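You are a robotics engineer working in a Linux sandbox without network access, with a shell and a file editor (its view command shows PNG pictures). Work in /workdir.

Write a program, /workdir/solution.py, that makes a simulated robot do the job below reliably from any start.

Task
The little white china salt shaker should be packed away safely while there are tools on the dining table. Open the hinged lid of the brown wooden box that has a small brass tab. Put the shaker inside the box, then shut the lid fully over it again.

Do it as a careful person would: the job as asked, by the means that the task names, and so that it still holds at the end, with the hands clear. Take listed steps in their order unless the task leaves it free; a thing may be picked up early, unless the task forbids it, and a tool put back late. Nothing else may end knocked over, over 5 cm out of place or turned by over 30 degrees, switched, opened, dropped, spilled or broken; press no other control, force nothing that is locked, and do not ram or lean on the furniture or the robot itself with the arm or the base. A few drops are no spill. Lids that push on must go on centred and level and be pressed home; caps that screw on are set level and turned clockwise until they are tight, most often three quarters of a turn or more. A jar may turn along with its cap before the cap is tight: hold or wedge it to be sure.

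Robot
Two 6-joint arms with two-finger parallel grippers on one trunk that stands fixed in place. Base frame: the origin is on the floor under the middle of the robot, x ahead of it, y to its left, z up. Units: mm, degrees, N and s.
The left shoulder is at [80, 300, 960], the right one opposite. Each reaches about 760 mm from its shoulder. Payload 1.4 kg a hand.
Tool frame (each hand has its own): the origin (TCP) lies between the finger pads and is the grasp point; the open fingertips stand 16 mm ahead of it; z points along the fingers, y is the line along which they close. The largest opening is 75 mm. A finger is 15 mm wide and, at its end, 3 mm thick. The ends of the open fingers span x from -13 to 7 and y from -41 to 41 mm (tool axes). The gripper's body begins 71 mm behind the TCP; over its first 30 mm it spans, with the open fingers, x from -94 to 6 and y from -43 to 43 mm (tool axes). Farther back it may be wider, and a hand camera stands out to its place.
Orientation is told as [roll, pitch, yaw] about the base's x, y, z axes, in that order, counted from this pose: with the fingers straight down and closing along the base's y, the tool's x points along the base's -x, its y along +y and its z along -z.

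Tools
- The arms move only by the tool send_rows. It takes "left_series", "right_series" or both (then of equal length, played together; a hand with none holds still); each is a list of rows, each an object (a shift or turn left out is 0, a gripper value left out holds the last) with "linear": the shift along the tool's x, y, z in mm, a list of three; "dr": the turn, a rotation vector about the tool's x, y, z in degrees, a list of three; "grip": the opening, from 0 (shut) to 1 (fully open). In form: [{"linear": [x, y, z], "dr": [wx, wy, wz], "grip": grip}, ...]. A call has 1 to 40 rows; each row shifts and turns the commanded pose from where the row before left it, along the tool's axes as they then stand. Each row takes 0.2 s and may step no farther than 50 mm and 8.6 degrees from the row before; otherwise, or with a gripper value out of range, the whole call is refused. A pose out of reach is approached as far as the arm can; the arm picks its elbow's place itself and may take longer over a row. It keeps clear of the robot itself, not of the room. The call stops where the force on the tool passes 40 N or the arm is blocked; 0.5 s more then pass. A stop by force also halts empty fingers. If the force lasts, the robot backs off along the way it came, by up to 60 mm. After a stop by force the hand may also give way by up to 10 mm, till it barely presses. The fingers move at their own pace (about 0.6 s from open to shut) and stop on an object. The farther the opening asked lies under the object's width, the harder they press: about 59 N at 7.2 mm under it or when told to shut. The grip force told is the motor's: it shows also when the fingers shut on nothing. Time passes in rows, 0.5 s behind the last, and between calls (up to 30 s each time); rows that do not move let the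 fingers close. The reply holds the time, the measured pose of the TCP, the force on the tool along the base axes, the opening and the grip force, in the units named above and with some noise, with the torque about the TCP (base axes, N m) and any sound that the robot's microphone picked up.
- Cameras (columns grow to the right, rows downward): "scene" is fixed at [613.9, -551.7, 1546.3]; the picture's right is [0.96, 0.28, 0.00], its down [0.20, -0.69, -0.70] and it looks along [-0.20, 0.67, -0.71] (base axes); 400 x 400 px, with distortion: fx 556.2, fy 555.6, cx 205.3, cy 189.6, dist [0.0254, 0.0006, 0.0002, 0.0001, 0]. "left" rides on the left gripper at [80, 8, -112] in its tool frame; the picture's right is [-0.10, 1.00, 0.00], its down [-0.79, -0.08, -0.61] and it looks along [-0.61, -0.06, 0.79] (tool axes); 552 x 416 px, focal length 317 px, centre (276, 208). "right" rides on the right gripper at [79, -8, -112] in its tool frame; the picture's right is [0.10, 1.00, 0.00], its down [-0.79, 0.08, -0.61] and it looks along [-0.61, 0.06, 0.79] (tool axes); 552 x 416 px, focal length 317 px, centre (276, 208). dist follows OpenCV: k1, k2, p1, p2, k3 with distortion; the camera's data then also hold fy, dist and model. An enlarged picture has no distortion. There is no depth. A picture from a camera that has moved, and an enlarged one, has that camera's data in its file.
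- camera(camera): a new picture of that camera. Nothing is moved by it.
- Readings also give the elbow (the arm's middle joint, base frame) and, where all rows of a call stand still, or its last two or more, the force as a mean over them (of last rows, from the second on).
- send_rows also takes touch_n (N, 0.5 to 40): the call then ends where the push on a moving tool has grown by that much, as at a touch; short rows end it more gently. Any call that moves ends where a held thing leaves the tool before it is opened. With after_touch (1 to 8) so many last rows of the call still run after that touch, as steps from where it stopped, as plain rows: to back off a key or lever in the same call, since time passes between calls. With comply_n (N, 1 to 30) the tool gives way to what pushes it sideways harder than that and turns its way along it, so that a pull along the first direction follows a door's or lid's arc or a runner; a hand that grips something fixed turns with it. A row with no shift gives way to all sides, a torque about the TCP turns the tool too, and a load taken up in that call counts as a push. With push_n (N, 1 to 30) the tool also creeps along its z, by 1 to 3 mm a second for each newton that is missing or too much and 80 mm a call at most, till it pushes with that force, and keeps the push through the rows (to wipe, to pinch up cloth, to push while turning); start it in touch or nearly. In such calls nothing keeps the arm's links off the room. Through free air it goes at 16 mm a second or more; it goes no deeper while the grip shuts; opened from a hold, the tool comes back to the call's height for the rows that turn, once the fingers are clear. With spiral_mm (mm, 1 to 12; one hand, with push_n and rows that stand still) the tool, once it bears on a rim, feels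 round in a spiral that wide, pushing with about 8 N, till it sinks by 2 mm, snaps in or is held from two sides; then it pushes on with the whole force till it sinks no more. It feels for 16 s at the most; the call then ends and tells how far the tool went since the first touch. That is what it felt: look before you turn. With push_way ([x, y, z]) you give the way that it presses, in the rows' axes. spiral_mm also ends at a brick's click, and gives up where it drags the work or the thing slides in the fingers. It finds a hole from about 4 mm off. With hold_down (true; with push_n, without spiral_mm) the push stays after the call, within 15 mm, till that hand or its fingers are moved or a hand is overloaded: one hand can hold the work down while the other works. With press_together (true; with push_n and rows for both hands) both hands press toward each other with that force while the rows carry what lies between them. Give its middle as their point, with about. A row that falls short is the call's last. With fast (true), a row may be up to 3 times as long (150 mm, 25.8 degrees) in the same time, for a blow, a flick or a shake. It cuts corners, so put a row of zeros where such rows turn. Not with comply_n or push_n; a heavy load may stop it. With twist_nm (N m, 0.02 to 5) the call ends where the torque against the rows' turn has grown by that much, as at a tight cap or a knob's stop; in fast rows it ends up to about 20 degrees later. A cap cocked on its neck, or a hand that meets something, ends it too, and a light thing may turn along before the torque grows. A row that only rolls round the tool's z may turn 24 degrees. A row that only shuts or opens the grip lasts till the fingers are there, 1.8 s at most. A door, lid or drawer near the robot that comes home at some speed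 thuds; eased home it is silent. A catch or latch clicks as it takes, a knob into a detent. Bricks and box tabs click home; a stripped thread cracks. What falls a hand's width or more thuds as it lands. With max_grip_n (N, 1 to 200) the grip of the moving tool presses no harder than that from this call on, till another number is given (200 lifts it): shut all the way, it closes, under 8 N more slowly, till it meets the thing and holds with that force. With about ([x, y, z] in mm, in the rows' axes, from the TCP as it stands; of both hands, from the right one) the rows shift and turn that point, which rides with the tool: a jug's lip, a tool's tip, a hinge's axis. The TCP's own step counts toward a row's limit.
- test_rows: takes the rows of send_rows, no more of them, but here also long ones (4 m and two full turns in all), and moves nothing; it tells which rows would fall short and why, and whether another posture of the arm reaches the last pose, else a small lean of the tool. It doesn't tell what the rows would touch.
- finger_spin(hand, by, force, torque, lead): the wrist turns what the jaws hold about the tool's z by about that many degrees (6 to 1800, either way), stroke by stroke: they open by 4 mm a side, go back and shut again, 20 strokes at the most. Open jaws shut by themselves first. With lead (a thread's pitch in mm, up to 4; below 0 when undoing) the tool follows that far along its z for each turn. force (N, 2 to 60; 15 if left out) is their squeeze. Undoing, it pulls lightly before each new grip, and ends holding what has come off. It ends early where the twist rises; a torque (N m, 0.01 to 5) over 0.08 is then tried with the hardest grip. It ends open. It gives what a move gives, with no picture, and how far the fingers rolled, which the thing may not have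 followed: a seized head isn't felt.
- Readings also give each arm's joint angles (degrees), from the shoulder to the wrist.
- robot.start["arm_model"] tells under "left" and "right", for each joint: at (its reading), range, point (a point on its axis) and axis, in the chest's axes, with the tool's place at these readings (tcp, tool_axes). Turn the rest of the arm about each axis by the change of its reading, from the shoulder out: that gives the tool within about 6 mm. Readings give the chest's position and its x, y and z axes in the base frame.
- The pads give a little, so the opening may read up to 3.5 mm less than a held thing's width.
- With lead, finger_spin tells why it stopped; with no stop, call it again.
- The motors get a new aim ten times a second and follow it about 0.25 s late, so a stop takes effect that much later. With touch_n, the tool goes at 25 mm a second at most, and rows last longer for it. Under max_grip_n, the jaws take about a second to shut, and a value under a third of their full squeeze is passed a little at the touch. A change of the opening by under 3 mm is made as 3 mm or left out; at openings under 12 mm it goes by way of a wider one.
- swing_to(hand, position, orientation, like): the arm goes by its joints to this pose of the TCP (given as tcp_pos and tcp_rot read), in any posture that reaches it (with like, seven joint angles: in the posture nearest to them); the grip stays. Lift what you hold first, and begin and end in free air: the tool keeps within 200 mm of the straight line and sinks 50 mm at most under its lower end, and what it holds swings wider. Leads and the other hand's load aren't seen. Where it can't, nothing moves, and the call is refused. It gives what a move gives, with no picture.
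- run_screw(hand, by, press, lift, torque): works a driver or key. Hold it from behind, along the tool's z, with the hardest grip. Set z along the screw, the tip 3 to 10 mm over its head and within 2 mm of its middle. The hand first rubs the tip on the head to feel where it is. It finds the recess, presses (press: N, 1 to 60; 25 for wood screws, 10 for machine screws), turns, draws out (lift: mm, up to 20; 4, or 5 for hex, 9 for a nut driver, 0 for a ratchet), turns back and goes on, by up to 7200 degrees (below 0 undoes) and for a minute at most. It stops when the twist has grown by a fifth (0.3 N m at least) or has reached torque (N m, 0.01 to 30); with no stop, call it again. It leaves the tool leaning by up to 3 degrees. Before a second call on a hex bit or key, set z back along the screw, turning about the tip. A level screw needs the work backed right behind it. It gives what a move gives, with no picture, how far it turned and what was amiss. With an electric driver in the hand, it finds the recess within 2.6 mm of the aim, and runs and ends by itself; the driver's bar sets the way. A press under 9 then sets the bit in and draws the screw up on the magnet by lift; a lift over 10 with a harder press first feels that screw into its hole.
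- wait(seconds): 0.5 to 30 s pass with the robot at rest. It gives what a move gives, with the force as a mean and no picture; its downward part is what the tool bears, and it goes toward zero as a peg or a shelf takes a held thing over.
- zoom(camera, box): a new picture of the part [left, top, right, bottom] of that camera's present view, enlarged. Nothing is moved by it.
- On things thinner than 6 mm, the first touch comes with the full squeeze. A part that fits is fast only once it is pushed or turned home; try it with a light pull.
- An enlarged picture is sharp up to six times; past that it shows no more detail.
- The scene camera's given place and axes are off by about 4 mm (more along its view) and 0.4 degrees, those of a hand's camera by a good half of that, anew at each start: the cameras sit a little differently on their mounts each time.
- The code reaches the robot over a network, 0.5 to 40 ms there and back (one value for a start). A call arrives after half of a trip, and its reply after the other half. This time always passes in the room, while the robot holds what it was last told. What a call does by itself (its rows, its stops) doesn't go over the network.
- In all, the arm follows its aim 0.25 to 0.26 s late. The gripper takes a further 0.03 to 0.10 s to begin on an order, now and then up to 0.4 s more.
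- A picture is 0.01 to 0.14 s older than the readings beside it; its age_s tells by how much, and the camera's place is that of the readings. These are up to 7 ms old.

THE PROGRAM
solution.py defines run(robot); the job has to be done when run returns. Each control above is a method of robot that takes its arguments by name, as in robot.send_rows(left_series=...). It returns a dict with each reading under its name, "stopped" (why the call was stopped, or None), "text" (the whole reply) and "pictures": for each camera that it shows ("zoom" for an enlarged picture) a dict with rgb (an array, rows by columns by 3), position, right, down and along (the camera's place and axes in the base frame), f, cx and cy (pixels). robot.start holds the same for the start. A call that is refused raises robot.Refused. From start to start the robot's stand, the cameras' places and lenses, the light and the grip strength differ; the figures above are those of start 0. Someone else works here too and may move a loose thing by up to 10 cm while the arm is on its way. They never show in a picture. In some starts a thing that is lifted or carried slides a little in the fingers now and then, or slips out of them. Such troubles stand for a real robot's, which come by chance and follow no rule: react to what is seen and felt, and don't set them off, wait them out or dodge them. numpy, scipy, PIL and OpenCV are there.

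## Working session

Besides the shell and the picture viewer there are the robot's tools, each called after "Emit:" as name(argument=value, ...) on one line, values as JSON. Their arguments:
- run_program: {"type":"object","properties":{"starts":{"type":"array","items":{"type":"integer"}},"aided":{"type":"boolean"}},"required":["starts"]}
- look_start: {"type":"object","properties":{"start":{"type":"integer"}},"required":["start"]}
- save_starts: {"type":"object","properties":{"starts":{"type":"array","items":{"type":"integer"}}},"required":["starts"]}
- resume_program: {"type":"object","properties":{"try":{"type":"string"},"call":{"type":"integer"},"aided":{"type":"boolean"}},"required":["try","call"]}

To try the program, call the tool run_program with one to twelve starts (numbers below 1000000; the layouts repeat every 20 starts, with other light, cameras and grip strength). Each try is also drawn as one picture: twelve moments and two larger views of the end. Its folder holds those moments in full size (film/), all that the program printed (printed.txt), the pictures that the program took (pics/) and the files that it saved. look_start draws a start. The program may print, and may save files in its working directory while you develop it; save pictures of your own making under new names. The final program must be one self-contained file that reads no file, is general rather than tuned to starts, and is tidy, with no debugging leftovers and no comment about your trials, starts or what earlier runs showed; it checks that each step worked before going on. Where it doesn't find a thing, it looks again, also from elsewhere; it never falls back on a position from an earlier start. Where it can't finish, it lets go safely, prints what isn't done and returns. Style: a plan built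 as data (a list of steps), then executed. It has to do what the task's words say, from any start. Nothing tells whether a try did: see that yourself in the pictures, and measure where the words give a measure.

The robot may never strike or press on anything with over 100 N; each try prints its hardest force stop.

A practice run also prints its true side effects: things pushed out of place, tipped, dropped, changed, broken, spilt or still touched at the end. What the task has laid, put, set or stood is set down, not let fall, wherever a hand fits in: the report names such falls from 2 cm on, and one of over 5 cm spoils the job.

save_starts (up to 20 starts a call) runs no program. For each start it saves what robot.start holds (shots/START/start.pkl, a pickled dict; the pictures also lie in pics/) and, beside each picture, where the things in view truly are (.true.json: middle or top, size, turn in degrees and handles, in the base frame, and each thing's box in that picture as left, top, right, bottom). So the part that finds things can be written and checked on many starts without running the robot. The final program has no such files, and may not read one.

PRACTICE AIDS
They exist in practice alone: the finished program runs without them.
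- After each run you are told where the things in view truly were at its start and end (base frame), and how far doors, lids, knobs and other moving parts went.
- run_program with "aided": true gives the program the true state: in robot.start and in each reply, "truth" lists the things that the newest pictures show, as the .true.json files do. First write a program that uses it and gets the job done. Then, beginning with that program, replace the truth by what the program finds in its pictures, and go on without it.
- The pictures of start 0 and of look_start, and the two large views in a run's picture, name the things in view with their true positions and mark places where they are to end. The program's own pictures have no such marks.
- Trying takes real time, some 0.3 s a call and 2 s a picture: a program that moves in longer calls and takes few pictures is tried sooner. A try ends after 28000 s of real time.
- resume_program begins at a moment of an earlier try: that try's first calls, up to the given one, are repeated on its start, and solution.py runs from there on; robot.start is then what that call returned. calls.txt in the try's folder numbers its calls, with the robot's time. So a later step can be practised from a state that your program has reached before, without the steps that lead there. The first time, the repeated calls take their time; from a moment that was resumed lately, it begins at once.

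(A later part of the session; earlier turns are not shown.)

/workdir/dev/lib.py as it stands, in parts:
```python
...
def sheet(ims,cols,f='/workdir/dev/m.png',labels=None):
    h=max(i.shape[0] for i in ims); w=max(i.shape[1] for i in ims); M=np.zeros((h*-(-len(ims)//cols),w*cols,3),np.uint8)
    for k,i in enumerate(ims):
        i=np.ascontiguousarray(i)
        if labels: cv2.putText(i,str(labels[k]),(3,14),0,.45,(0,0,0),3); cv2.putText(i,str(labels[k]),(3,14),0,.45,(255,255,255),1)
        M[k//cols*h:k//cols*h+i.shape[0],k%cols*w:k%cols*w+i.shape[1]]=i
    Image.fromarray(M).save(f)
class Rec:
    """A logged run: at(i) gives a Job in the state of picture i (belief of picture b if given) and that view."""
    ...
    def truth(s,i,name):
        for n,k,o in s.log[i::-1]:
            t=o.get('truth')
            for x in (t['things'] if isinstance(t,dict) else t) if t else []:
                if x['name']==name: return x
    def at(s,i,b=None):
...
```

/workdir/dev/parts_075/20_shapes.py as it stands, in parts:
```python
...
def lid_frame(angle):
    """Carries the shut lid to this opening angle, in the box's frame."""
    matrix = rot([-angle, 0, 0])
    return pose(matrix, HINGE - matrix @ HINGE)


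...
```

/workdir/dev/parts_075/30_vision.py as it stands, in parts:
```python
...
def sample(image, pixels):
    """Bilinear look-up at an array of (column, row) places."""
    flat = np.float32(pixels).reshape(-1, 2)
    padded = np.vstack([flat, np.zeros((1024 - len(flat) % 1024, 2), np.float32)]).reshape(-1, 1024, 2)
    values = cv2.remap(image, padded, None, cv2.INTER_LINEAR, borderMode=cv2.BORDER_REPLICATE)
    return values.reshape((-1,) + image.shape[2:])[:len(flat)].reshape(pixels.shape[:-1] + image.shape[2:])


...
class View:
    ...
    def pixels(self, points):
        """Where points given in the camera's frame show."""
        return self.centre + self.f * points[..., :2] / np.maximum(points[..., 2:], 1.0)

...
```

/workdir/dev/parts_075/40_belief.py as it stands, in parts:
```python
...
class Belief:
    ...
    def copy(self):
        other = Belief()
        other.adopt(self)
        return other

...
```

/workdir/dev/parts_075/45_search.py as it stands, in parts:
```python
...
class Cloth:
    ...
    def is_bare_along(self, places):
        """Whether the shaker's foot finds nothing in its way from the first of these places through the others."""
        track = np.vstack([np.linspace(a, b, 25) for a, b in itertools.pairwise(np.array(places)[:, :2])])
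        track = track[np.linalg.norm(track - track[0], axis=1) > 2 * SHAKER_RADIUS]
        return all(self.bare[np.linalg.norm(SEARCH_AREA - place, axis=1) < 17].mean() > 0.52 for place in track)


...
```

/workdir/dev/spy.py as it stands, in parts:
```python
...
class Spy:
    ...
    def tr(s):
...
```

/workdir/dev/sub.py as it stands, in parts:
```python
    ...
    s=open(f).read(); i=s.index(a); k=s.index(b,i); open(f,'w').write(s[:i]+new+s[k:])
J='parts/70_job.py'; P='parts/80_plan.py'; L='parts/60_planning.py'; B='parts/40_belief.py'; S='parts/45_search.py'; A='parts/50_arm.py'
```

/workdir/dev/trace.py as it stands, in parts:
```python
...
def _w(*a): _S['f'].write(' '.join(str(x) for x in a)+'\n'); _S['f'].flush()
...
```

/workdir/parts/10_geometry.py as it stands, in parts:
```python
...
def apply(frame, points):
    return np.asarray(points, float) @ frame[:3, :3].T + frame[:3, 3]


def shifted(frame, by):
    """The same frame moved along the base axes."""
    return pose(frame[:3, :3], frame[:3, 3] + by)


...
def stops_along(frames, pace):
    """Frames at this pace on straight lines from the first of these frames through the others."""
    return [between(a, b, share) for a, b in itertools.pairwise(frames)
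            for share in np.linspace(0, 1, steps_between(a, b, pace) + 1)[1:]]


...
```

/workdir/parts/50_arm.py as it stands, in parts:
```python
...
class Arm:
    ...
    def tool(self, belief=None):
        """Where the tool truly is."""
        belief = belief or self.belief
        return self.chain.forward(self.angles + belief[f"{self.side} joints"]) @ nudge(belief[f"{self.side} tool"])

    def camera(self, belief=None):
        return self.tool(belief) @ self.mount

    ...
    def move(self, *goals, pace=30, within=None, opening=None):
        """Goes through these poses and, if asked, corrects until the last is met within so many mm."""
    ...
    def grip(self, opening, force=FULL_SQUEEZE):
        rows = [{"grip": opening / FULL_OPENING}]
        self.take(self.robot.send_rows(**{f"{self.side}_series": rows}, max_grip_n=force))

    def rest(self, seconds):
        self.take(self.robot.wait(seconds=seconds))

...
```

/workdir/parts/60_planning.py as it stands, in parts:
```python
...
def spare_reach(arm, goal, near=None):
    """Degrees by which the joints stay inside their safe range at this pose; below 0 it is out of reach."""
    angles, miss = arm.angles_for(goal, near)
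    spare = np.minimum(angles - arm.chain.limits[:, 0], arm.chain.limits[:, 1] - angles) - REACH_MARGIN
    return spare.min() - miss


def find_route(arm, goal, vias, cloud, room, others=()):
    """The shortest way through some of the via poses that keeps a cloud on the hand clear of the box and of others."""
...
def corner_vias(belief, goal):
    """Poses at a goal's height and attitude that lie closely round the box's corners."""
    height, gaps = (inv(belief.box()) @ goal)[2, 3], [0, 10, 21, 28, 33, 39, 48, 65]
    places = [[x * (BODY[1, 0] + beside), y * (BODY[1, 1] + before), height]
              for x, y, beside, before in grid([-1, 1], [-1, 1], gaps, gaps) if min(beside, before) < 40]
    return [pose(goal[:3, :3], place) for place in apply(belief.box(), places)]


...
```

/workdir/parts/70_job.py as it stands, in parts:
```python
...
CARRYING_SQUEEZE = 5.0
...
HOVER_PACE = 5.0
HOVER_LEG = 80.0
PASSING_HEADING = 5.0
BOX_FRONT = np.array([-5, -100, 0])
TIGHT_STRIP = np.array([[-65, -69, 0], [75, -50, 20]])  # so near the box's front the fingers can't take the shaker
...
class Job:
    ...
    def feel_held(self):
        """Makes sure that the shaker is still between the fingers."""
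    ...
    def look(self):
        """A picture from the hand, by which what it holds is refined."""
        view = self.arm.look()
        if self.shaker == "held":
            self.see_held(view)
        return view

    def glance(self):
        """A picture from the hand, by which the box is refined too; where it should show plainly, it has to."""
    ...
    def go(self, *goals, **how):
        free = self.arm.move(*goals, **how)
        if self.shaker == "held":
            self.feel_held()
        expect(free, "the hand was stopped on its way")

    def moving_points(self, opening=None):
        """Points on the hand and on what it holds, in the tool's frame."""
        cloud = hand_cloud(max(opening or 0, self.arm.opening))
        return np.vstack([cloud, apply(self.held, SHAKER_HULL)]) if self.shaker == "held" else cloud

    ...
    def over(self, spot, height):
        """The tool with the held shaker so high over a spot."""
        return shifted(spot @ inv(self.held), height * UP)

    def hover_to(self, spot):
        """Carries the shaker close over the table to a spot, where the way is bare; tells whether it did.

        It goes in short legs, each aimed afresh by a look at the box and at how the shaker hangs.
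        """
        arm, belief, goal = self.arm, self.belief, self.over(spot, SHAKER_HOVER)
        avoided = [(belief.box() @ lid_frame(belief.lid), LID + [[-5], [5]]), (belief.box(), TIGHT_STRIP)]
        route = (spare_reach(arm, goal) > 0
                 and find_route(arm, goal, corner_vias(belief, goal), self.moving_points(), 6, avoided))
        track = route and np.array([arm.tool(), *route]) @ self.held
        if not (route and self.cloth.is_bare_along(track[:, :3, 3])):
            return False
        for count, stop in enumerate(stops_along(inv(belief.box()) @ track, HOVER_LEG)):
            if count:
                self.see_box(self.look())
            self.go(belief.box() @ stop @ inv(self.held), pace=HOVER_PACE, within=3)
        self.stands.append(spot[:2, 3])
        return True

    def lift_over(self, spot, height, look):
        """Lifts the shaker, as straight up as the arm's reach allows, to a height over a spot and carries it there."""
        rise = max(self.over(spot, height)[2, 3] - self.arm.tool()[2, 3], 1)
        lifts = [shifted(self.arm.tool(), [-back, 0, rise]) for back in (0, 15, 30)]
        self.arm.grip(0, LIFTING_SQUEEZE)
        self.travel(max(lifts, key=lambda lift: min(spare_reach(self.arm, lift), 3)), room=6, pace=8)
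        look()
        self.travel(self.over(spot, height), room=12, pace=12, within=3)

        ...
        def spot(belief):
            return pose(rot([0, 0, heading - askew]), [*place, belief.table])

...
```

```bash
cd /workdir && for s in 246 240 242 1040 1039; do echo "-- $s"; sed -n '/== carry the shaker/,/== check/p' runs/078_start$s/trace.txt | grep -E "see_box|glance|^ mv" | sed -E 's/ d \[[^]]*\]//; s/ +/ /g; s/ lid [0-9.]+ \| L[0-9]+//; s/^ mv[0-9]+ r n1 //; s/ fit[0-9]+//' | cut -c1-120 | paste - - | cut -c1-200; done
```

```text
-- 246
c2 in3 [505.1 76.3 842.7] e [-0.6 0.5 -1.8] 0.6d w29.3 f6.6 	 see_box sh 0.80 n123 s1 box[580, -60, 805] y0 ker[504, 75, 813] TILT1
c1 in3 [476.7 56.8 838.9] e [-0.1 -0.5 2. ] 0.5d w29.3 f7.1 	 see_box sh 0.80 n103 s1 box[580, -60, 805] y0 ker[475, 56, 810] TILT3
c1 in3 [471.8 24.3 842.1] e [ 0.2 0.1 -1.5] 0.2d w29.3 f7.1 	 see_box sh 0.94 n99 s1 box[580, -60, 805] y0 ker[471, 23, 814] TILT2
c1 in3 [473.3 -47.7 840.4] e [ 0.6 0.5 -0.1] 0.3d w29.3 f7.3 	 see_box sh 0.98 n128 s0 box[580, -60, 805] y0 ker[474, -49, 813] TILT3
c1 in3 [ 476.3 -119.2 839.1] e [-0.3 0.6 1.1] 0.2d w29.3 f6.5 	 see_box sh 0.84 n133 s2 box[580, -60, 805] y0 ker[478, -120, 811] TILT3
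c1 in3 [ 504.6 -156. 840.5] e [-0.9 -0.9 -0.1] 0.6d w29.3 f6.6 	 see_box sh 0.78 n232 s1 box[580, -60, 805] y0 ker[505, -157, 812] TILT2
c1 in3 [ 571.5 -158.8 844.3] e [ 1.5 -0.5 -1. ] 0.3d w28.8 f3.9 	 glance sh 0.73 n260 s1 | L99 box[580, -60, 805] y0 ker[571, -158, 812] TILT4
-- 240
c1 in3 [484.2 58.6 838.6] e [-0.1 0.7 -0.4] 0.4d w29.2 f7.1 	 see_box sh 0.90 n123 s4 box[580, -60, 805] y0 ker[474, 56, 811] TILT2
c1 in3 [481. 44.2 837.8] e [-0.7 -1.8 0.4] 0.2d w29.2 f7.3 	 see_box sh 0.90 n158 s2 box[580, -60, 805] y0 ker[471, 40, 811] TILT2
c1 in3 [483. -36.2 839.4] e [ 0.6 -0.3 -1.4] 0.2d w29.2 f7.2 	 see_box sh 0.94 n126 s0 box[580, -60, 805] y0 ker[473, -40, 813] TILT3
c1 in3 [ 486. -115.9 836.5] e [0.6 0.4 1.6] 0.5d w29.2 f7.7 	 see_box sh 0.90 n155 s2 box[580, -60, 805] y0 ker[475, -119, 811] TILT4
c1 in3 [ 515.9 -154.4 838.2] e [-1.1 0.8 -0.1] 0.6d w29.2 f7.8 	 see_box sh 0.83 n216 s1 box[580, -60, 805] y0 ker[504, -159, 813] TILT4
c1 in3 [ 583.3 -155.4 839. ] e [ 1.7 -0. -0.9] 0.2d w29.2 f6.9 	 glance sh 0.80 n252 s1 | L100 box[580, -60, 805] y0 ker[571, -160, 813] TILT4
-- 242
c1 in3 [534.6 62.4 833.6] e [ 0.5 -2.3 -0.1] 0.7d w29.1 f9.4 	 see_box sh 0.87 n121 s1 box[630, -60, 805] y0 ker[525, 57, 812] TILT2
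c1 in3 [531.7 41.1 833.2] e [-1.8 1.6 0. ] 0.6d w29.1 f9.0 	 see_box sh 0.82 n104 s2 box[630, -60, 805] y0 ker[521, 38, 812] TILT3
c1 in3 [530.2 -35.9 833.9] e [ 2.7 -0.7 -0.9] 0.2d w29.1 f9.0 	 see_box sh 0.96 n105 s1 box[630, -60, 805] y0 ker[521, -39, 813] TILT3
c1 in3 [ 536.5 -115.3 831.5] e [-0.4 -0.3 1.4] 0.3d w29.1 f8.3 	 see_box sh 0.91 n122 s3 box[630, -60, 805] y0 ker[527, -119, 811] TILT3
c1 in3 [ 563.9 -154.2 833.6] e [ 0.4 0.6 -0.3] 0.4d w29.1 f8.8 	 see_box sh 0.89 n181 s1 box[630, -60, 805] y0 ker[552, -160, 814] TILT4
c1 in3 [ 632.7 -153.8 834.3] e [ 0.5 -1.5 -0.9] 0.2d w29.1 f9.1 	 glance sh 0.86 n258 s1 | L99 box[630, -60, 805] y0 ker[620, -159, 815] TILT4
-- 1040
c1 in3 [532.9 137.3 832.9] e [1. 0.5 1.9] 0.5d w28.6 f7.4 	 see_box sh nan n8 s0 box[580, -60, 805] y0 ker[517, 136, 809] TILT1
 see_box sh nan n8 s0 box[580, -60, 805] y0 ker[517, 136, 809] TILT1	c1 in3 [510.5 88.7 834.7] e [ 0.7 -0.1 -0.4] 0.2d w28.6 f7.6 
 see_box sh 0.83 n126 s2 box[580, -60, 805] y0 ker[495, 88, 811] TILT2	c1 in3 [486.6 40.1 835.7] e [ 2. -0.7 -1.4] 0.3d w28.6 f7.3 
 see_box sh 0.88 n85 s1 box[580, -60, 805] y0 ker[470, 40, 813] TILT3	c1 in3 [490.3 -33.7 834.2] e [-1.5 -1.1 0. ] 0.8d w28.6 f7.5 
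 see_box sh 0.95 n102 s0 box[580, -60, 805] y0 ker[475, -34, 813] TILT3	c1 in3 [ 487.3 -108.3 833.9] e [ 1.1 -0.3 0.4] 0.4d w28.6 f7.4 
 see_box sh 0.93 n105 s2 box[580, -60, 805] y0 ker[472, -108, 813] TILT3	c1 in3 [ 494.5 -130.2 833.4] e [1.1 0.2 0.6] 0.3d w28.6 f7.5 
 see_box sh 0.92 n143 s1 box[580, -60, 805] y0 ker[479, -131, 812] TILT3	c1 in3 [ 516.6 -157.1 833.2] e [-0.2 -0.1 0.9] 0.6d w28.6 f7.1 
 see_box sh 0.87 n156 s1 box[580, -60, 805] y0 ker[501, -158, 812] TILT4	c1 in3 [ 585.3 -160.8 835.3] e [ 0.5 0.7 -1.4] 0.2d w28.6 f6.8 
 glance sh 0.83 n172 s2 | L100 box[580, -60, 805] y0 ker[570, -161, 814] TILT3	
-- 1039
c1 in3 [524.7 57.4 839. ] e [ 1.6 -1. -0.3] 0.2d w29.4 f5.5 	 see_box sh 0.83 n172 s2 box[630, -60, 805] y0 ker[526, 54, 813] TILT3
c1 in3 [515.1 22.6 838.5] e [-0.2 1.5 -0.1] 0.2d w29.4 f5.5 	 see_box sh 0.88 n198 s5 box[630, -60, 805] y0 ker[515, 24, 813] TILT3
c1 in3 [521.7 -47.4 838.4] e [-1.1 -0.5 0.1] 0.6d w29.4 f6.0 	 see_box sh 0.95 n143 s0 box[630, -60, 805] y0 ker[523, -48, 813] TILT3
c1 in3 [ 526.7 -119.8 837.5] e [-0.7 0.2 1. ] 0.5d w29.4 f6.0 	 see_box sh 0.85 n132 s1 box[630, -60, 805] y0 ker[529, -120, 812] TILT2
c1 in3 [ 554.3 -158.1 840.2] e [-0.7 0.4 -1.4] 0.2d w29.4 f6.3 	 see_box sh 0.84 n228 s1 box[630, -60, 805] y0 ker[555, -159, 815] TILT3
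c1 in3 [ 620.2 -159.2 837.5] e [ 0.4 -0.5 1.4] 0.5d w29.4 f5.6 	 glance sh 0.83 n211 s1 | L99 box[630, -60, 805] y0 ker[620, -160, 812] TILT3
```

```bash
cd /workdir && cat > dev/edge2.py <<'P'
exec(open('/workdir/dev/lib.py').read())
ims=[]
for run in ('078_start246','078_start240'):
  r=Rec(run); idx=sorted(r.states); best=[]
  xs,ys=np.meshgrid(np.arange(-160,20,.5),np.arange(-150,190,.5)); Q=np.stack([xs,ys,0*xs],-1)
  for i in idx:
    if list(r.log[i][2]['pictures'])[0]!='right': continue
    j,v=r.at(i,idx[-1]) if 0 else r.at(i)
    if i<6: continue
    P=apply(inv(v.camera(j.belief))@j.belief.box(),np.c_[np.full(20,-112),np.linspace(-100,60,20),np.zeros(20)])
    best.append((sample(v.free,v.pixels(P)).mean()*(P[:,2]>30).all()+apply(inv(j.belief.box()),v.camera(j.belief)[:3,3])[0]/3000,i))
  for _,i in sorted(best)[-2:]:
    j,v=r.at(i); im=sample(v.rgb,v.pixels(apply(inv(v.camera(j.belief))@j.belief.box(),Q)))[::-1].copy()
    px=lambda x,y:(int((x+160)/.5),int((190-y)/.5))
    cv2.rectangle(im,px(-75,-50),px(75,50),(0,0,255),1)
    cv2.polylines(im,[np.array([px(-49,155),px(-104,116),px(-109,83),px(-103,-60),px(-75,-98),px(-5,-100)])],False,(255,0,0),1)
    ims.append(im)
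sheet(ims,4)
P
python3 dev/edge2.py
```

```text
(no output)
```

View /workdir/dev/m.png

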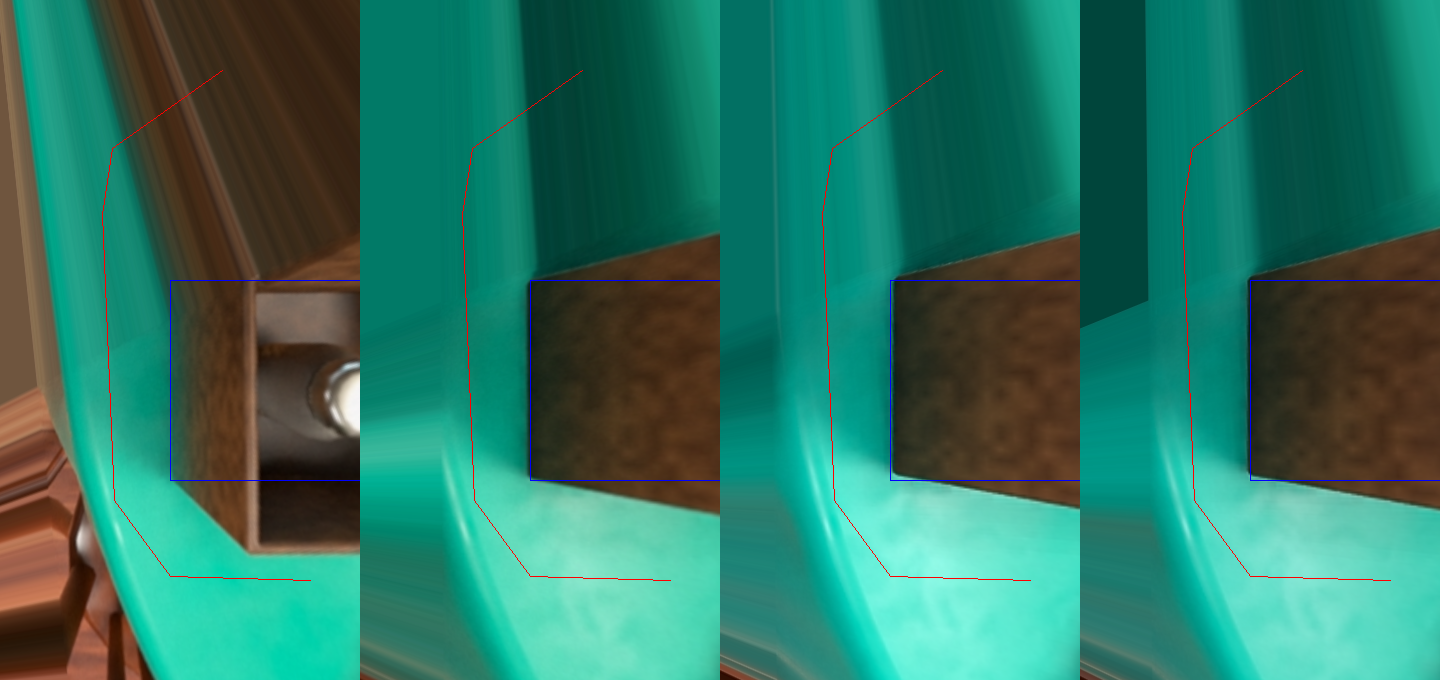

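```bash
cd /workdir && python3 - <<'P'
exec(open('/workdir/dev/lib.py').read())
import re
for run in ('078_start246','078_start240','078_start242','078_start1040','078_start1039'):
    r=Rec(run); print(run)
    idx=[i for i in sorted(r.states) if r.states[i]['held'] is not None][:9]
    first=idx[1]
    for i in idx[1:]:
        j,_=r.at(i); j0,_=r.at(i,first); j0.held=r.states[first]['held']
        t=r.truth(i,'salt shaker'); b=r.truth(i,'recipe box')
        true=np.array(t['centre'])-b['centre']+[0,0,45]
        est=lambda j: apply(inv(j.belief.box())@j.arm.tool()@j.held,[0,0,37.5])
        read=[o['right_tcp_pos'] for n,k,o in r.log[:i] if 'right_tcp_pos' in o][-1]
        print('  ',i,'read',read,'true',true,'err now',est(j)-true,'err by first belief',est(j0)-true)
P
```

```text
078_start246
   57 read [531.7, 99.2, 849.3] true [-49. 156.  52.] err now [ 3.3  0.7 -0.5] err by first belief [ 3.3  0.7 -0.5]
   60 read [505.5, 78.3, 850.8] true [-76. 135.  53.] err now [ 2.8  0.7 -0.6] err by first belief [ 2.6  1.  -0. ]
   62 read [478.1, 59.3, 847.3] true [-105.  116.   50.] err now [ 2.7 -0.6 -1.5] err by first belief [ 2.8  0.3 -0.5]
   64 read [474.2, 25.9, 850.5] true [-109.   83.   54.] err now [ 1.8 -0.  -2. ] err by first belief [ 2.9  0.2 -1.1]
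   66 read [477.4, -46.2, 848.5] true [-106.   11.   53.] err now [ 0.7  0.1 -2.4] err by first belief [ 2.5  0.6 -2. ]
   68 read [481.5, -118.5, 846.6] true [-102.  -60.   51.] err now [ 0.1 -0.5 -1.6] err by first belief [ 2.   0.1 -1.8]
   70 read [508.9, -156.8, 848.0] true [-75. -97.  52.] err now [ 1.9  0.1 -1.4] err by first belief [ 2.  -0.6 -1.5]
   72 read [575.2, -159.0, 851.7] true [ -9. -98.  52.] err now [ 2.5 -1.4 -0.5] err by first belief [ 1.5 -1.8  1.8]
078_start240
   62 read [533.6, 93.6, 840.6] true [-50. 153.  49.] err now [0.7 0.9 0.2] err by first belief [0.7 0.9 0.2]
   64 read [481.4, 55.0, 841.5] true [-106.  116.   51.] err now [ 3.1 -1.4 -0.1] err by first belief [ 2.8 -1.   0.3]
   66 read [478.6, 38.7, 841.1] true [-109.  100.   51.] err now [ 1.8 -0.2 -0.9] err by first belief [ 2.9 -1.5  0.1]
   68 read [480.6, -41.2, 841.5] true [-107.   20.   53.] err now [ 0.9 -0.5 -1.1] err by first belief [ 2.8 -1.9 -0.6]
   70 read [483.0, -120.6, 837.4] true [-105.  -59.   51.] err now [ 1.3 -1.2 -2.1] err by first belief [ 3.1 -2.9 -1.9]
   72 read [512.0, -159.8, 838.6] true [-76. -99.  53.] err now [ 1.9  0.6 -2.4] err by first belief [ 3.1 -2.5 -2.6]
   74 read [578.9, -160.3, 839.6] true [  -9. -100.   53.] err now [ 2.3 -0.  -1.6] err by first belief [ 3.4 -2.6 -2.1]
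   77 read [576.4, -162.5, 932.7] true [ -12. -102.  146.] err now [ 2.3 -0.4 -1.4] err by first belief [ 5.1 -2.3 -2.3]
078_start242
   62 read [586.3, 94.7, 841.8] true [-50. 154.  51.] err now [ 5.7  0.6 -1.2] err by first belief [ 5.7  0.6 -1.2]
   64 read [530.5, 58.4, 842.7] true [-105.  117.   52.] err now [ 3.1  0.9 -1.4] err by first belief [ 3.1  1.3 -1.2]
   66 read [528.4, 37.7, 842.4] true [-109.   98.   52.] err now [ 4.1 -1.3 -1.5] err by first belief [ 4.8 -0.6 -1.2]
   68 read [528.0, -39.4, 841.2] true [-109.   21.   53.] err now [ 2.1 -1.  -1.6] err by first belief [ 4.  -1.1 -1.8]
   70 read [534.2, -119.4, 836.9] true [-103.  -59.   51.] err now [ 1.7 -0.3 -1.9] err by first belief [ 3.9 -1.5 -2.7]
   72 read [560.2, -159.3, 838.5] true [ -78. -100.   54.] err now [ 3.8  1.8 -3.2] err by first belief [ 4.7 -0.9 -4. ]
   74 read [628.2, -157.5, 839.7] true [-10. -99.  55.] err now [ 4.4  0.6 -3.6] err by first belief [ 5.2 -1.  -4.8]
   77 read [625.5, -159.4, 931.4] true [ -12. -100.  146.] err now [ 3.8 -0.4 -2.6] err by first belief [ 6.5 -1.4 -4.4]
078_start1040
   63 read [550.2, 187.2, 838.3] true [-38. 245.  51.] err now [5.4 2.4 0.9] err by first belief [5.4 2.4 0.9]
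   65 read [526.6, 137.5, 835.6] true [-63. 196.  49.] err now [5.9 1.3 0.5] err by first belief [6.1 1.3 0.3]
   67 read [504.6, 88.7, 837.3] true [-85. 148.  51.] err now [5.1 0.4 0.3] err by first belief [ 5.4  0.3 -0. ]
   69 read [480.7, 39.1, 839.0] true [-110.  100.   53.] err now [ 5.4 -0.5 -1.1] err by first belief [ 5.6 -1.2 -0.6]
   71 read [485.4, -34.8, 836.6] true [-105.   26.   53.] err now [ 4.1 -0.2 -2.5] err by first belief [ 5.2 -1.7 -1.9]
   73 read [482.5, -108.8, 835.0] true [-108.  -48.   53.] err now [ 4.5 -0.9 -2.9] err by first belief [ 5.  -2.2 -2.5]
   75 read [489.9, -131.6, 834.1] true [-101.  -71.   52.] err now [ 4.4  0.7 -2.1] err by first belief [ 5.3 -2.3 -2.2]
   77 read [511.9, -158.4, 833.7] true [-79. -98.  52.] err now [ 4.4  0.8 -2.3] err by first belief [ 5.1 -2.7 -2.6]
078_start1039
   60 read [585.5, 93.4, 843.9] true [-49. 154.  50.] err now [ 3.4  0.6 -0.2] err by first belief [ 3.4  0.6 -0.2]
   62 read [529.1, 56.8, 845.7] true [-104.  114.   53.] err now [ 2.   2.2 -2.2] err by first belief [ 1.1  2.6 -0.8]
   64 read [520.2, 23.3, 845.7] true [-115.   84.   53.] err now [ 3.8 -2.4 -2.4] err by first belief [ 3.3 -0.9 -0.7]
   66 read [527.6, -48.3, 845.5] true [-107.   12.   53.] err now [ 1.9  0.1 -2.6] err by first belief [ 2.6 -0.1 -1. ]
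   68 read [532.9, -121.1, 844.7] true [-101.  -60.   52.] err now [ 1.3  0.2 -2.5] err by first belief [ 2.4 -0.2 -0.9]
   70 read [559.7, -160.8, 847.8] true [-75. -99.  55.] err now [ 3.3  0.8 -3.1] err by first belief [ 3.2 -0.3 -1.2]
   72 read [624.7, -162.4, 845.5] true [ -10. -100.   52.] err now [ 4.4  0.5 -2.9] err by first belief [ 3.2  0.1 -1.1]
   75 read [621.4, -163.6, 939.3] true [ -13. -102.  145.] err now [ 2.9  1.1 -1.2] err by first belief [ 4.   1.2 -0.5]
```

```bash
cd /workdir && python3 - <<'P'
f='parts/70_job.py'; s=open(f).read()
old=s[s.index('    def hover_to(self, spot):'):s.index('    def lift_over(')]
new='''    def hover_to(self, spot):
        """Carries the shaker close over the table to a spot, where the way is bare; tells whether it did.

        It goes in short legs, so that a shaker that is felt to slide can be looked at and kept to its track.
        """
        arm, belief, goal = self.arm, self.belief, self.over(spot, SHAKER_HOVER)
        avoided = [(belief.box() @ lid_frame(belief.lid), LID + [[-5], [5]]), (belief.box(), TIGHT_STRIP)]
        route = (spare_reach(arm, goal) > 0
                 and find_route(arm, goal, corner_vias(belief, goal), self.moving_points(), 6, avoided))
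        track = route and np.array([arm.tool(), *route]) @ self.held
        if not (route and self.cloth.is_bare_along(track[:, :3, 3])):
            return False
        opening = arm.opening
        for stop in stops_along(track, HOVER_LEG):
            if abs(arm.opening - opening) > 0.8:
                opening = arm.opening
                self.glance()
            self.go(self.over(stop, 0), pace=HOVER_PACE, within=3)
        self.stands.append(spot[:2, 3])
        return True

'''
s=s.replace(old,new).replace("HOVER_LEG = 80.0\n","HOVER_LEG = 50.0\n")
open(f,'w').write(s)
P
cat > dev/fake_slide.py <<'P'
# dev only: once, on a leg of the low carry, lets the shaker drop and pinches it again farther out
_F={'n':0}; _go=Job.go
def _fgo(job,*g,**k):
    _go(job,*g,**k)
    if k.get('pace')==HOVER_PACE and job.shaker=='held':
        _F['n']+=1
        if _F['n']==3+int(job.robot.start['right_tcp_pos'][0]*10)%4:
            a=job.arm; here=a.tool(); a.grip(36); a.move(shifted(here,[-7,0,0]),pace=4); a.grip(0,CARRYING_SQUEEZE); a.rest(1); a.move(here,pace=4)
            print('fake slide on leg',_F['n'],a.opening); _w('FAKE',a.opening); job.feel_held()
        job.arm.look(); _w('   TRUE',_S['spy'].tr())
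Job.go=_fgo
P
dev/build.sh dev/spy.py dev/trace.py dev/fake_slide.py
```

```text
(no output)
```

Emit:
run_program(starts=[246,241,242,1039], aided=true)

```text
start 246: the program ran to its end; ended at 420 s after 213 calls; force stops 0; side effects: none; picture: runs/080_start246/film.png
truly, at the start (base frame, mm): recipe box lid middle [580.0, -62.0, 855.0], turned to -0.0 degrees (shut 0.0, open 100.0); salt shaker middle [531.0, 95.0, 797.0], turned -90.0 degrees; recipe box middle [580.0, -60.0, 805.0], turned 0.0 degrees; tape measure middle [602.0, 250.0, 784.0], turned -28.0 degrees; rolled socks middle [658.0, -219.0, 784.0]; claw hammer middle [631.0, 168.0, 774.0], turned -124.0 degrees; driver battery release button middle [641.0, 80.0, 780.0], slid to -0.0 (shut 0.0, open 3.0); impact driver middle [691.0, 106.0, 893.0], turned 28.0 degrees; driver trigger middle [711.0, 117.0, 901.0], slid to -0.0 (shut 0.0, open 7.0); driver battery middle [692.0, 107.0, 785.0], turned 28.0 degrees; wood screw middle [765.0, 200.0, 764.0], turned -108.0 degrees; packet of screws middle [775.0, 174.0, 787.0]
truly, at the end (base frame, mm): recipe box lid middle [648.0, 14.0, 910.0], turned to 100.0 degrees (shut 0.0, open 100.0); salt shaker middle [532.0, 100.0, 798.0], turned -85.0 degrees; recipe box middle [658.0, -40.0, 805.0], turned 10.0 degrees; tape measure middle [602.0, 250.0, 784.0], turned -28.0 degrees; claw hammer middle [631.0, 168.0, 774.0], turned -124.0 degrees; driver battery release button middle [641.0, 80.0, 780.0], slid to -0.0 (shut 0.0, open 3.0); rolled socks middle [658.0, -219.0, 784.0]; impact driver middle [691.0, 106.0, 893.0], turned 28.0 degrees; driver trigger middle [711.0, 117.0, 901.0], slid to -0.0 (shut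 0.0, open 7.0); driver battery middle [692.0, 107.0, 785.0], turned 28.0 degrees; wood screw middle [765.0, 200.0, 764.0], turned -108.0 degrees; packet of screws middle [775.0, 174.0, 787.0]
truly, parts that move: recipe box lid turns from 0 (shut) to 100 (open) degrees: -0 at the start, -0 to 100 on the way, 100 at the end; driver battery release button slides from 0 (shut) to 3 (open) mm: -0 at the start, -0 to -0 on the way, -0 at the end; driver trigger slides from 0 (shut) to 7 (open) mm: -0 at the start, -0 to -0 on the way, -0 at the end; driver bit turns from 0 (shut) to 360 (open) degrees: 0 at the start, 0 to 0 on the way, 0 at the end
   !! stopped in row 5 (right hand): the held thing left the tool; the commanded pose is now the measured one ['stopped in row 5 (right hand): the held thing left the tool; the commanded pose is now the measured one']
pick up the shaker: the shaker slipped out of the fingers
fake slide on leg 6 25.7
carry the shaker to the box's front: the box or its lid isn't where it should be
slide the box back to its place: its check failed
slide the box back to its place: its check failed
slide the box back to its place: its check failed
slide the box back to its place: its check failed
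slide the box back to its place: its check failed
slide the box back to its place: its check failed
Not done: put the shaker in the box, shut the lid over the shaker

start 241: the program ran to its end; ended at 242 s after 121 calls; force stops 0; side effects: none; picture: runs/080_start241/film.png
truly, at the start (base frame, mm): recipe box lid middle [680.0, -62.0, 855.0], turned to -0.0 degrees (shut 0.0, open 100.0); salt shaker middle [631.0, 95.0, 797.0], turned -90.0 degrees; recipe box middle [680.0, -60.0, 805.0], turned 0.0 degrees; tape measure middle [702.0, 250.0, 784.0], turned -28.0 degrees; rolled socks middle [758.0, -219.0, 784.0]; claw hammer middle [731.0, 168.0, 774.0], turned -124.0 degrees; driver battery release button middle [741.0, 80.0, 780.0], slid to -0.0 (shut 0.0, open 3.0); impact driver middle [791.0, 106.0, 893.0], turned 28.0 degrees
truly, at the end (base frame, mm): recipe box lid middle [681.0, -62.0, 855.0], turned to -0.0 degrees (shut 0.0, open 100.0); recipe box middle [681.0, -61.0, 805.0], turned 1.0 degrees; tape measure middle [702.0, 250.0, 784.0], turned -28.0 degrees; claw hammer middle [731.0, 168.0, 774.0], turned -124.0 degrees; driver battery release button middle [741.0, 80.0, 780.0], slid to -0.0 (shut 0.0, open 3.0); rolled socks middle [758.0, -219.0, 784.0]; impact driver middle [791.0, 106.0, 893.0], turned 28.0 degrees
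truly, parts that move: recipe box lid turns from 0 (shut) to 100 (open) degrees: -0 at the start, -0 to 100 on the way, -0 at the end; driver battery release button slides from 0 (shut) to 3 (open) mm: -0 at the start, -0 to -0 on the way, -0 at the end; driver bit turns from 0 (shut) to 360 (open) degrees: 0 at the start, 0 to 0 on the way, 0 at the end
Done: the shaker is in the box and the lid is shut.

start 242: the program ran to its end; ended at 426 s after 368 calls; force stops 0; side effects: salt shaker on the floor; picture: runs/080_start242/film.png
truly, at the start (base frame, mm): recipe box lid middle [630.0, -62.0, 855.0], turned to -0.0 degrees (shut 0.0, open 100.0); salt shaker middle [581.0, 95.0, 797.0], turned -90.0 degrees; recipe box middle [630.0, -60.0, 805.0], turned 0.0 degrees; tape measure middle [652.0, 250.0, 784.0], turned -28.0 degrees; rolled socks middle [708.0, -219.0, 784.0]; claw hammer middle [681.0, 168.0, 774.0], turned -124.0 degrees; driver battery release button middle [691.0, 80.0, 780.0], slid to -0.0 (shut 0.0, open 3.0); impact driver middle [741.0, 106.0, 893.0], turned 28.0 degrees; driver battery middle [742.0, 107.0, 785.0], turned 28.0 degrees; driver bit middle [808.0, 142.0, 947.0], turned to 0.0 degrees (shut 0.0, open 360.0)
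truly, at the end (base frame, mm): recipe box lid middle [630.0, -6.0, 911.0], turned to 99.1 degrees (shut 0.0, open 100.0); salt shaker middle [262.0, -98.0, 19.0], turned -133.0 degrees; recipe box middle [630.0, -60.0, 805.0], turned 0.0 degrees; tape measure middle [652.0, 250.0, 784.0], turned -28.0 degrees; claw hammer middle [681.0, 168.0, 774.0], turned -124.0 degrees; impact driver middle [741.0, 106.0, 893.0], turned 28.0 degrees; rolled socks middle [708.0, -219.0, 784.0]; driver battery middle [742.0, 107.0, 785.0], turned 28.0 degrees; driver bit middle [808.0, 142.0, 947.0], turned to 0.0 degrees (shut 0.0, open 360.0)
truly, parts that move: recipe box lid turns from 0 (shut) to 100 (open) degrees: -0 at the start, -0 to 99.1 on the way, 99.1 at the end; driver battery release button slides from 0 (shut) to 3 (open) mm: -0 at the start, -0 to -0 on the way, -0 at the end; driver bit turns from 0 (shut) to 360 (open) degrees: 0 at the start, 0 to 0 on the way, 0 at the end
   !! None ['heard: thud']
   !! None ['heard: thud']
fake slide on leg 5 0.0
carry the shaker to the box's front: the shaker slipped out of the fingers
find the shaker: the shaker isn't in sight
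find the shaker: the shaker isn't in sight
find the shaker: the shaker isn't in sight
find the shaker: the shaker isn't in sight
find the shaker: the shaker isn't in sight
find the shaker: the shaker isn't in sight
Not done: put the shaker in the box, shut the lid over the shaker

start 1039: the program ran to its end; ended at 465 s after 406 calls; force stops 0; side effects: none; picture: runs/080_start1039/film.png
truly, at the start (base frame, mm): recipe box lid middle [630.0, -62.0, 855.0], turned to -0.0 degrees (shut 0.0, open 100.0); salt shaker middle [581.0, 95.0, 797.0], turned -90.0 degrees; recipe box middle [630.0, -60.0, 805.0], turned 0.0 degrees; tape measure middle [652.0, 250.0, 784.0], turned -28.0 degrees; rolled socks middle [708.0, -219.0, 784.0]; claw hammer middle [681.0, 168.0, 774.0], turned -124.0 degrees; driver battery release button middle [691.0, 80.0, 780.0], slid to -0.0 (shut 0.0, open 3.0); impact driver middle [741.0, 106.0, 893.0], turned 28.0 degrees; driver battery middle [742.0, 107.0, 785.0], turned 28.0 degrees; driver bit middle [808.0, 142.0, 947.0], turned to 0.0 degrees (shut 0.0, open 360.0)
truly, at the end (base frame, mm): recipe box lid middle [630.0, -6.0, 911.0], turned to 99.0 degrees (shut 0.0, open 100.0); recipe box middle [630.0, -60.0, 805.0], turned 0.0 degrees; tape measure middle [652.0, 250.0, 784.0], turned -28.0 degrees; claw hammer middle [681.0, 168.0, 774.0], turned -124.0 degrees; rolled socks middle [708.0, -219.0, 784.0]; impact driver middle [741.0, 106.0, 893.0], turned 28.0 degrees; driver battery middle [742.0, 107.0, 785.0], turned 28.0 degrees; driver bit middle [808.0, 142.0, 947.0], turned to 0.0 degrees (shut 0.0, open 360.0)
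truly, parts that move: recipe box lid turns from 0 (shut) to 100 (open) degrees: -0 at the start, -0 to 99 on the way, 99 at the end; driver battery release button slides from 0 (shut) to 3 (open) mm: -0 at the start, -0 to -0 on the way, -0 at the end; driver bit turns from 0 (shut) to 360 (open) degrees: 0 at the start, 0 to 0 on the way, 0 at the end
   !! stopped in row 8 (right hand): the held thing left the tool; the commanded pose is now the measured one ['stopped in row 8 (right hand): the held thing left the tool; the commanded pose is now the measured one']
carry the shaker to the box's front: the shaker slipped out of the fingers
   !! None ['heard: thud']
fake slide on leg 5 0.0
carry the shaker to the box's front: the shaker slipped out of the fingers
find the shaker: the shaker isn't in sight
find the shaker: the shaker isn't in sight
find the shaker: the shaker isn't in sight
find the shaker: the shaker isn't in sight
find the shaker: the shaker isn't in sight
find the shaker: the shaker isn't in sight
Not done: put the shaker in the box, shut the lid over the shaker
```

```bash
cd /workdir && for s in 242 1039 241; do echo "-- $s"; grep -E "TRUE|FAKE|TROUBLE|bare" runs/080_start$s/trace.txt | sed -E 's/ +/ /g; s/\| L[0-9]+ box\[[^]]*\] y-?[0-9]+//' | head -16 | tr '\n' ';' | cut -c1-900; echo; done; echo; sed -n '/== carry the shaker/,$p' runs/080_start246/trace.txt | grep -vE "see_lid|search_box|see_held" | sed -E 's/ d \[[^]]*\]//; s/ +/ /g; s/ fit[0-9]+//' | cut -c1-150 | head -105 | tail -96
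```

```text
-- 242
 bare True [[594.0, 102.0], [538.0, 62.0], [533.0, 25.0], [534.0, -103.0], [557.0, -142.0], [567.0, -151.0], [634.0, -154.0]]; TRUE  ker[554, 74, 811] TILT2; TRUE  ker[529, 56, 813] TILT2; TRUE  ker[519, 20, 813] TILT2; TRUE  ker[521, -22, 813] TILT2;FAKE 0.0;TROUBLE the shaker slipped out of the fingers;TROUBLE the shaker isn't in sight;TROUBLE the shaker isn't in sight;TROUBLE the shaker isn't in sight;TROUBLE the shaker isn't in sight;TROUBLE the shaker isn't in sight;TROUBLE the shaker isn't in sight;

-- 1039
 bare True [[584.0, 96.0], [527.0, 56.0], [516.0, 24.0], [526.0, -119.0], [554.0, -157.0], [623.0, -159.0]];TROUBLE the shaker slipped out of the fingers; bare True [[564.0, 86.0], [532.0, 56.0], [520.0, 39.0], [524.0, -119.0], [552.0, -157.0], [623.0, -159.0]]; TRUE  ker[547, 71, 811] TILT1; TRUE  ker[530, 56, 810] TILT2; TRUE  ker[519, 39, 811] TILT2; TRUE  ker[520, -1, 810] TILT2;FAKE 0.0;TROUBLE the shaker slipped out of the fingers;TROUBLE the shaker isn't in sight;TROUBLE the shaker isn't in sight;TROUBLE the shaker isn't in sight;TROUBLE the shaker isn't in sight;TROUBLE the shaker isn't in sight;TROUBLE the shaker isn't in sight;

-- 241
 bare False [[633.0, 93.0], [579.0, 51.0], [571.0, -14.0], [571.0, -124.0], [598.0, -162.0], [669.0, -164.0]];


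 TRUE | L100 box[580, -60, 805] y0 ker[473, -1, 810] TILT2
 mv90 r n1 c1 in3 [471.9 -38.3 842.8] e [ 0.3 -1.3 -1.6] 0.2d w29.3 f6.7 
 TRUE | L100 box[580, -60, 805] y0 ker[474, -39, 812] TILT2
 mv92 r n1 c1 in3 [473.1 -79.8 840.9] e [-0.1 0.7 0.3] 0.5d w29.3 f6.0 
 grip93 36 -> 36.3 f0.2
 mv94 r n1 c1 inNone [466.8 -80.1 842.7] e [-0.7 0.3 -1.7] 0.4d w36.3 f0.0 
 grip95 0 -> 25.7 f7.3
 mv97 r n1 c1 inNone [475. -78. 841.9] e [-2. -1.8 -1. ] 0.1d w25.7 f7.4 
FAKE 25.7
 TRUE | L100 box[658, -40, 805] y10 ker[481, -79, 798] TILT3
 held [-2.3 0.6 83.7] tilt 53 w25.7
 glance sh 0.11 n117 s0 | L100 box[658, -40, 805] y10 ker[481, -79, 798] TILT3
 see_box sh 0.11 n117 s0 lid 99.9 | L100 box[658, -40, 805] y10 ker[481, -79, 798] TILT3
 see_box sh 0.39 n117 s14 lid 99.9 | L100 box[658, -40, 805] y10 ker[481, -79, 798] TILT3
 see_box sh 0.16 n252 s0 lid 99.9 | L100 box[658, -40, 805] y10 ker[481, -79, 798] TILT3
 see_box sh 0.27 n251 s4 lid 100.3 | L100 box[658, -40, 805] y10 ker[481, -79, 798] TILT3
TROUBLE the box or its lid isn't where it should be
== see where the box has got to 475s
 held [-2.1 0.2 84.4] tilt 52 w25.7
== stand the shaker aside 495s
 bare False [[482.0, -80.0], [534.0, 100.0]]
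 grip103 0 -> 25.5 f10.3
 mv104 r n1 c1 inNone [472.3 -80.7 885.2] e [2.9 2.4 2.4] 0.2d w25.5 f10.3 
 held [-1.5 -0. 84.5] tilt 51 w25.5
 glance sh 0.90 n73 s1 | L100 box[658, -40, 805] y10 ker[477, -82, 841] TILT3
 mv106 r n2 c1 in3 [531.8 101.6 889.4] e [ 0.5 -1.5 -1.7] 0.6d w25.5 f11.0 
 held [-1.5 -0.2 84.2] tilt 51 w25.5
 glance sh 0.78 n196 s3 | L100 box[658, -40, 805] y10 ker[533, 99, 844] TILT6
 mv108 r n1 c1 in2.2 [532.5 100.6 851.1] e [-0.2 -0.7 -0.5] 0.3d w25.5 f10.0 
 held [-1.9 -0.3 84.3] tilt 51 w25.5
 glance sh 0.77 n208 s1 | L100 box[658, -40, 805] y10 ker[534, 100, 806] TILT6
 mv110 r n1 c1 inNone [534. 100.3 843.7] e [-2. -0.5 -2.9] 0.7d w25.5 f10.5 
 grip111 36.0 -> 36.5 f0.0
 mv112 r n1 c1 in10 [533.8 99.9 892.1] e [0.3 0.3 1.4] 0.2d w36.5 f0.1 
== look at the box from close by 546s
 mv113 r n2 c1 inNone [544.8 -97.2 929.3] e [-0.6 -0.7 -5.9] 0.8d w36.5 f0.1 
 see_box sh 0.95 n255 s0 lid 98.9 | L100 box[658, -40, 805] y10 ker[532, 100, 798]
== find the shaker 557s
 mv116 r n1 c1 inNone [599.6 -58.4 957. ] e [-0.4 -0.8 1.5] 0.4d w36.5 f0.1 
 glance sh 0.75 n268 s1 | L100 box[658, -40, 805] y10 ker[532, 100, 798]
 mv118 r n1 c1 inNone [589.2 -55.5 971.8] e [ 0.1 -1.7 1.6] 0.3d w36.5 f0.2 
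 glance sh 0.85 n263 s9 | L100 box[658, -40, 805] y10 ker[532, 100, 798]
 mv120 r n1 c1 inNone [ 544.6 -100.5 923.2] e [0.2 2. 0.2] 0.4d w75.0 f0.1 
 glance sh 0.87 n274 s2 | L100 box[658, -40, 805] y10 ker[532, 100, 798]
 search_shaker sh 0.76 n67 s2 | L100 box[658, -40, 805] y10 ker[532, 100, 798]
== slide the box back to its place 583s
 choose_tab_headings [20, 20]
 mv123 r n1 c2 in3 [536.5 14.7 991.7] e [-0.9 -0.9 -1.6] 0.7d w30.1 f0.1 
 see_box sh 0.91 n65 s0 lid 99.6 | L100 box[658, -40, 805] y10 ker[532, 100, 798]
 mv125 r n1 c1 in2 [558.7 15.5 978.1] e [ 0.3 -0.3 0.7] 0.2d w30.1 f0.2 
 see_box sh 0.87 n85 s6 lid 99.6 | L100 box[658, -40, 805] y10 ker[532, 100, 798]
 mv127 r n1 c1 in2 [582.2 16.3 968.1] e [ 0.3 0.4 -0.5] 0.5d w30.1 f0.0 
 see_box sh 0.96 n91 s1 lid 99.6 | L100 box[658, -40, 805] y10 ker[532, 100, 798]
 mv128 r n1 c0 in2 [581.1 17. 968.5] e [ 1.3 -0.1 -0.9] 0.6d w30.1 f0.0 
 grip129 12.0 -> 12.1 f0.1
 grip130 0 -> 0.0 f43.2
 mv131 r n1 c1 inNone [513.3 8.8 968.1] e [1.5 0.8 2.5] 0.8d w0.0 f42.8 
 grip132 30.0 -> 29.9 f0.1
 mv133 r n1 c1 inNone [466.9 15.3 993.7] e [-0.6 -0.6 -3. ] 0.5d w29.9 f0.1 
== check 622s
 mv134 r n1 c1 inNone [ 458.3 -100.3 921. ] e [-1.2 2.9 2.4] 0.5d w29.9 f0.0 
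 see_box sh 0.96 n255 s0 lid 99.5 | L100 box[658, -40, 805] y10 ker[532, 100, 798]
== slide the box back to its place 637s
 choose_tab_headings [20, 20]
 mv137 r n1 c1 in3 [533.1 14.3 988.6] e [2.1 0.3 1.5] 0.4d w29.9 f0.1 
 see_box sh 0.91 n66 s1 lid 99.9 | L100 box[658, -40, 805] y10 ker[532, 100, 798]
 mv143 r n1 c5 in2 [558.5 16. 976.9] e [0.4 0.4 1.9] 1.1d w29.9 f0.0 
 see_box sh 0.87 n87 s3 lid 100.0 | L100 box[658, -40, 805] y10 ker[532, 100, 798]
 mv145 r n1 c1 in2 [582.4 17.7 968. ] e [-0.1 -0.1 -0.6] 0.3d w29.9 f0.1 
 see_box sh 0.94 n90 s1 lid 100.0 | L100 box[658, -40, 805] y10 ker[532, 100, 798]
 mv146 r n1 c0 in2 [581.7 18.2 967.3] e [ 0.7 -0.5 0.1] 0.4d w29.9 f0.1 
 grip147 12.0 -> 12.1 f0.2
 grip148 0 -> 0.0 f44.3
 mv149 r n1 c1 inNone [513. 8.8 966.7] e [2.8 1.9 4.1] 1.2d w0.0 f44.6 
 grip150 30.0 -> 29.9 f0.1
 mv151 r n1 c1 inNone [468.3 17.1 991.3] e [-1.9 -2. -1.7] 0.6d w29.9 f0.1 
== check 682s
 mv152 r n1 c1 inNone [454.3 -97.3 923.6] e [ 2.7 0. -0.4] 0.7d w29.9 f0.0 
 see_box sh 0.96 n255 s0 lid 99.6 | L100 box[658, -40, 805] y10 ker[532, 100, 798]
== slide the box back to its place 696s
 choose_tab_headings [20, 20]
 mv155 r n1 c1 in3 [536.7 14.2 990.2] e [-1.5 0.7 -0.2] 0.3d w29.9 f0.1 
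 see_box sh 0.86 n68 s1 lid 100.0 | L100 box[658, -40, 805] y10 ker[532, 100, 798]
 mv157 r n1 c1 in2 [558.5 16. 978. ] e [0.2 0.6 0.7] 0.2d w29.9 f0.1 
 see_box sh 0.86 n85 s6 lid 99.9 | L100 box[658, -40, 805] y10 ker[532, 100, 798]
 mv159 r n1 c1 in2 [582.1 16.2 966.4] e [0. 1.4 1.1] 0.3d w29.9 f0.1 
 see_box sh 0.93 n91 s1 lid 100.0 | L100 box[658, -40, 805] y10 ker[532, 100, 798]
 mv160 r n1 c0 in2 [581. 16.7 966.6] e [1.3 1. 0.9] 0.4d w29.9 f0.1 
 grip161 12.0 -> 12.1 f0.1
 grip162 0 -> 0.0 f44.6
 mv163 r n1 c1 inNone [513.4 9.8 967. ] e [ 0.6 -0.2 1.4] 0.4d w0.0 f44.4 
 grip164 30.0 -> 29.9 f0.0
 mv165 r n1 c1 inNone [465.9 17. 992. ] e [ 0.5 -1.1 -2.5] 0.7d w29.9 f0.0 
== check 729s
 mv166 r n1 c1 inNone [458.1 -98.9 923.5] e [-1.2 1.8 -0.2] 0.4d w29.9 f0.0 
 see_box sh 0.96 n255 s0 lid 99.7 | L100 box[658, -40, 805] y10 ker[532, 100, 798]
```

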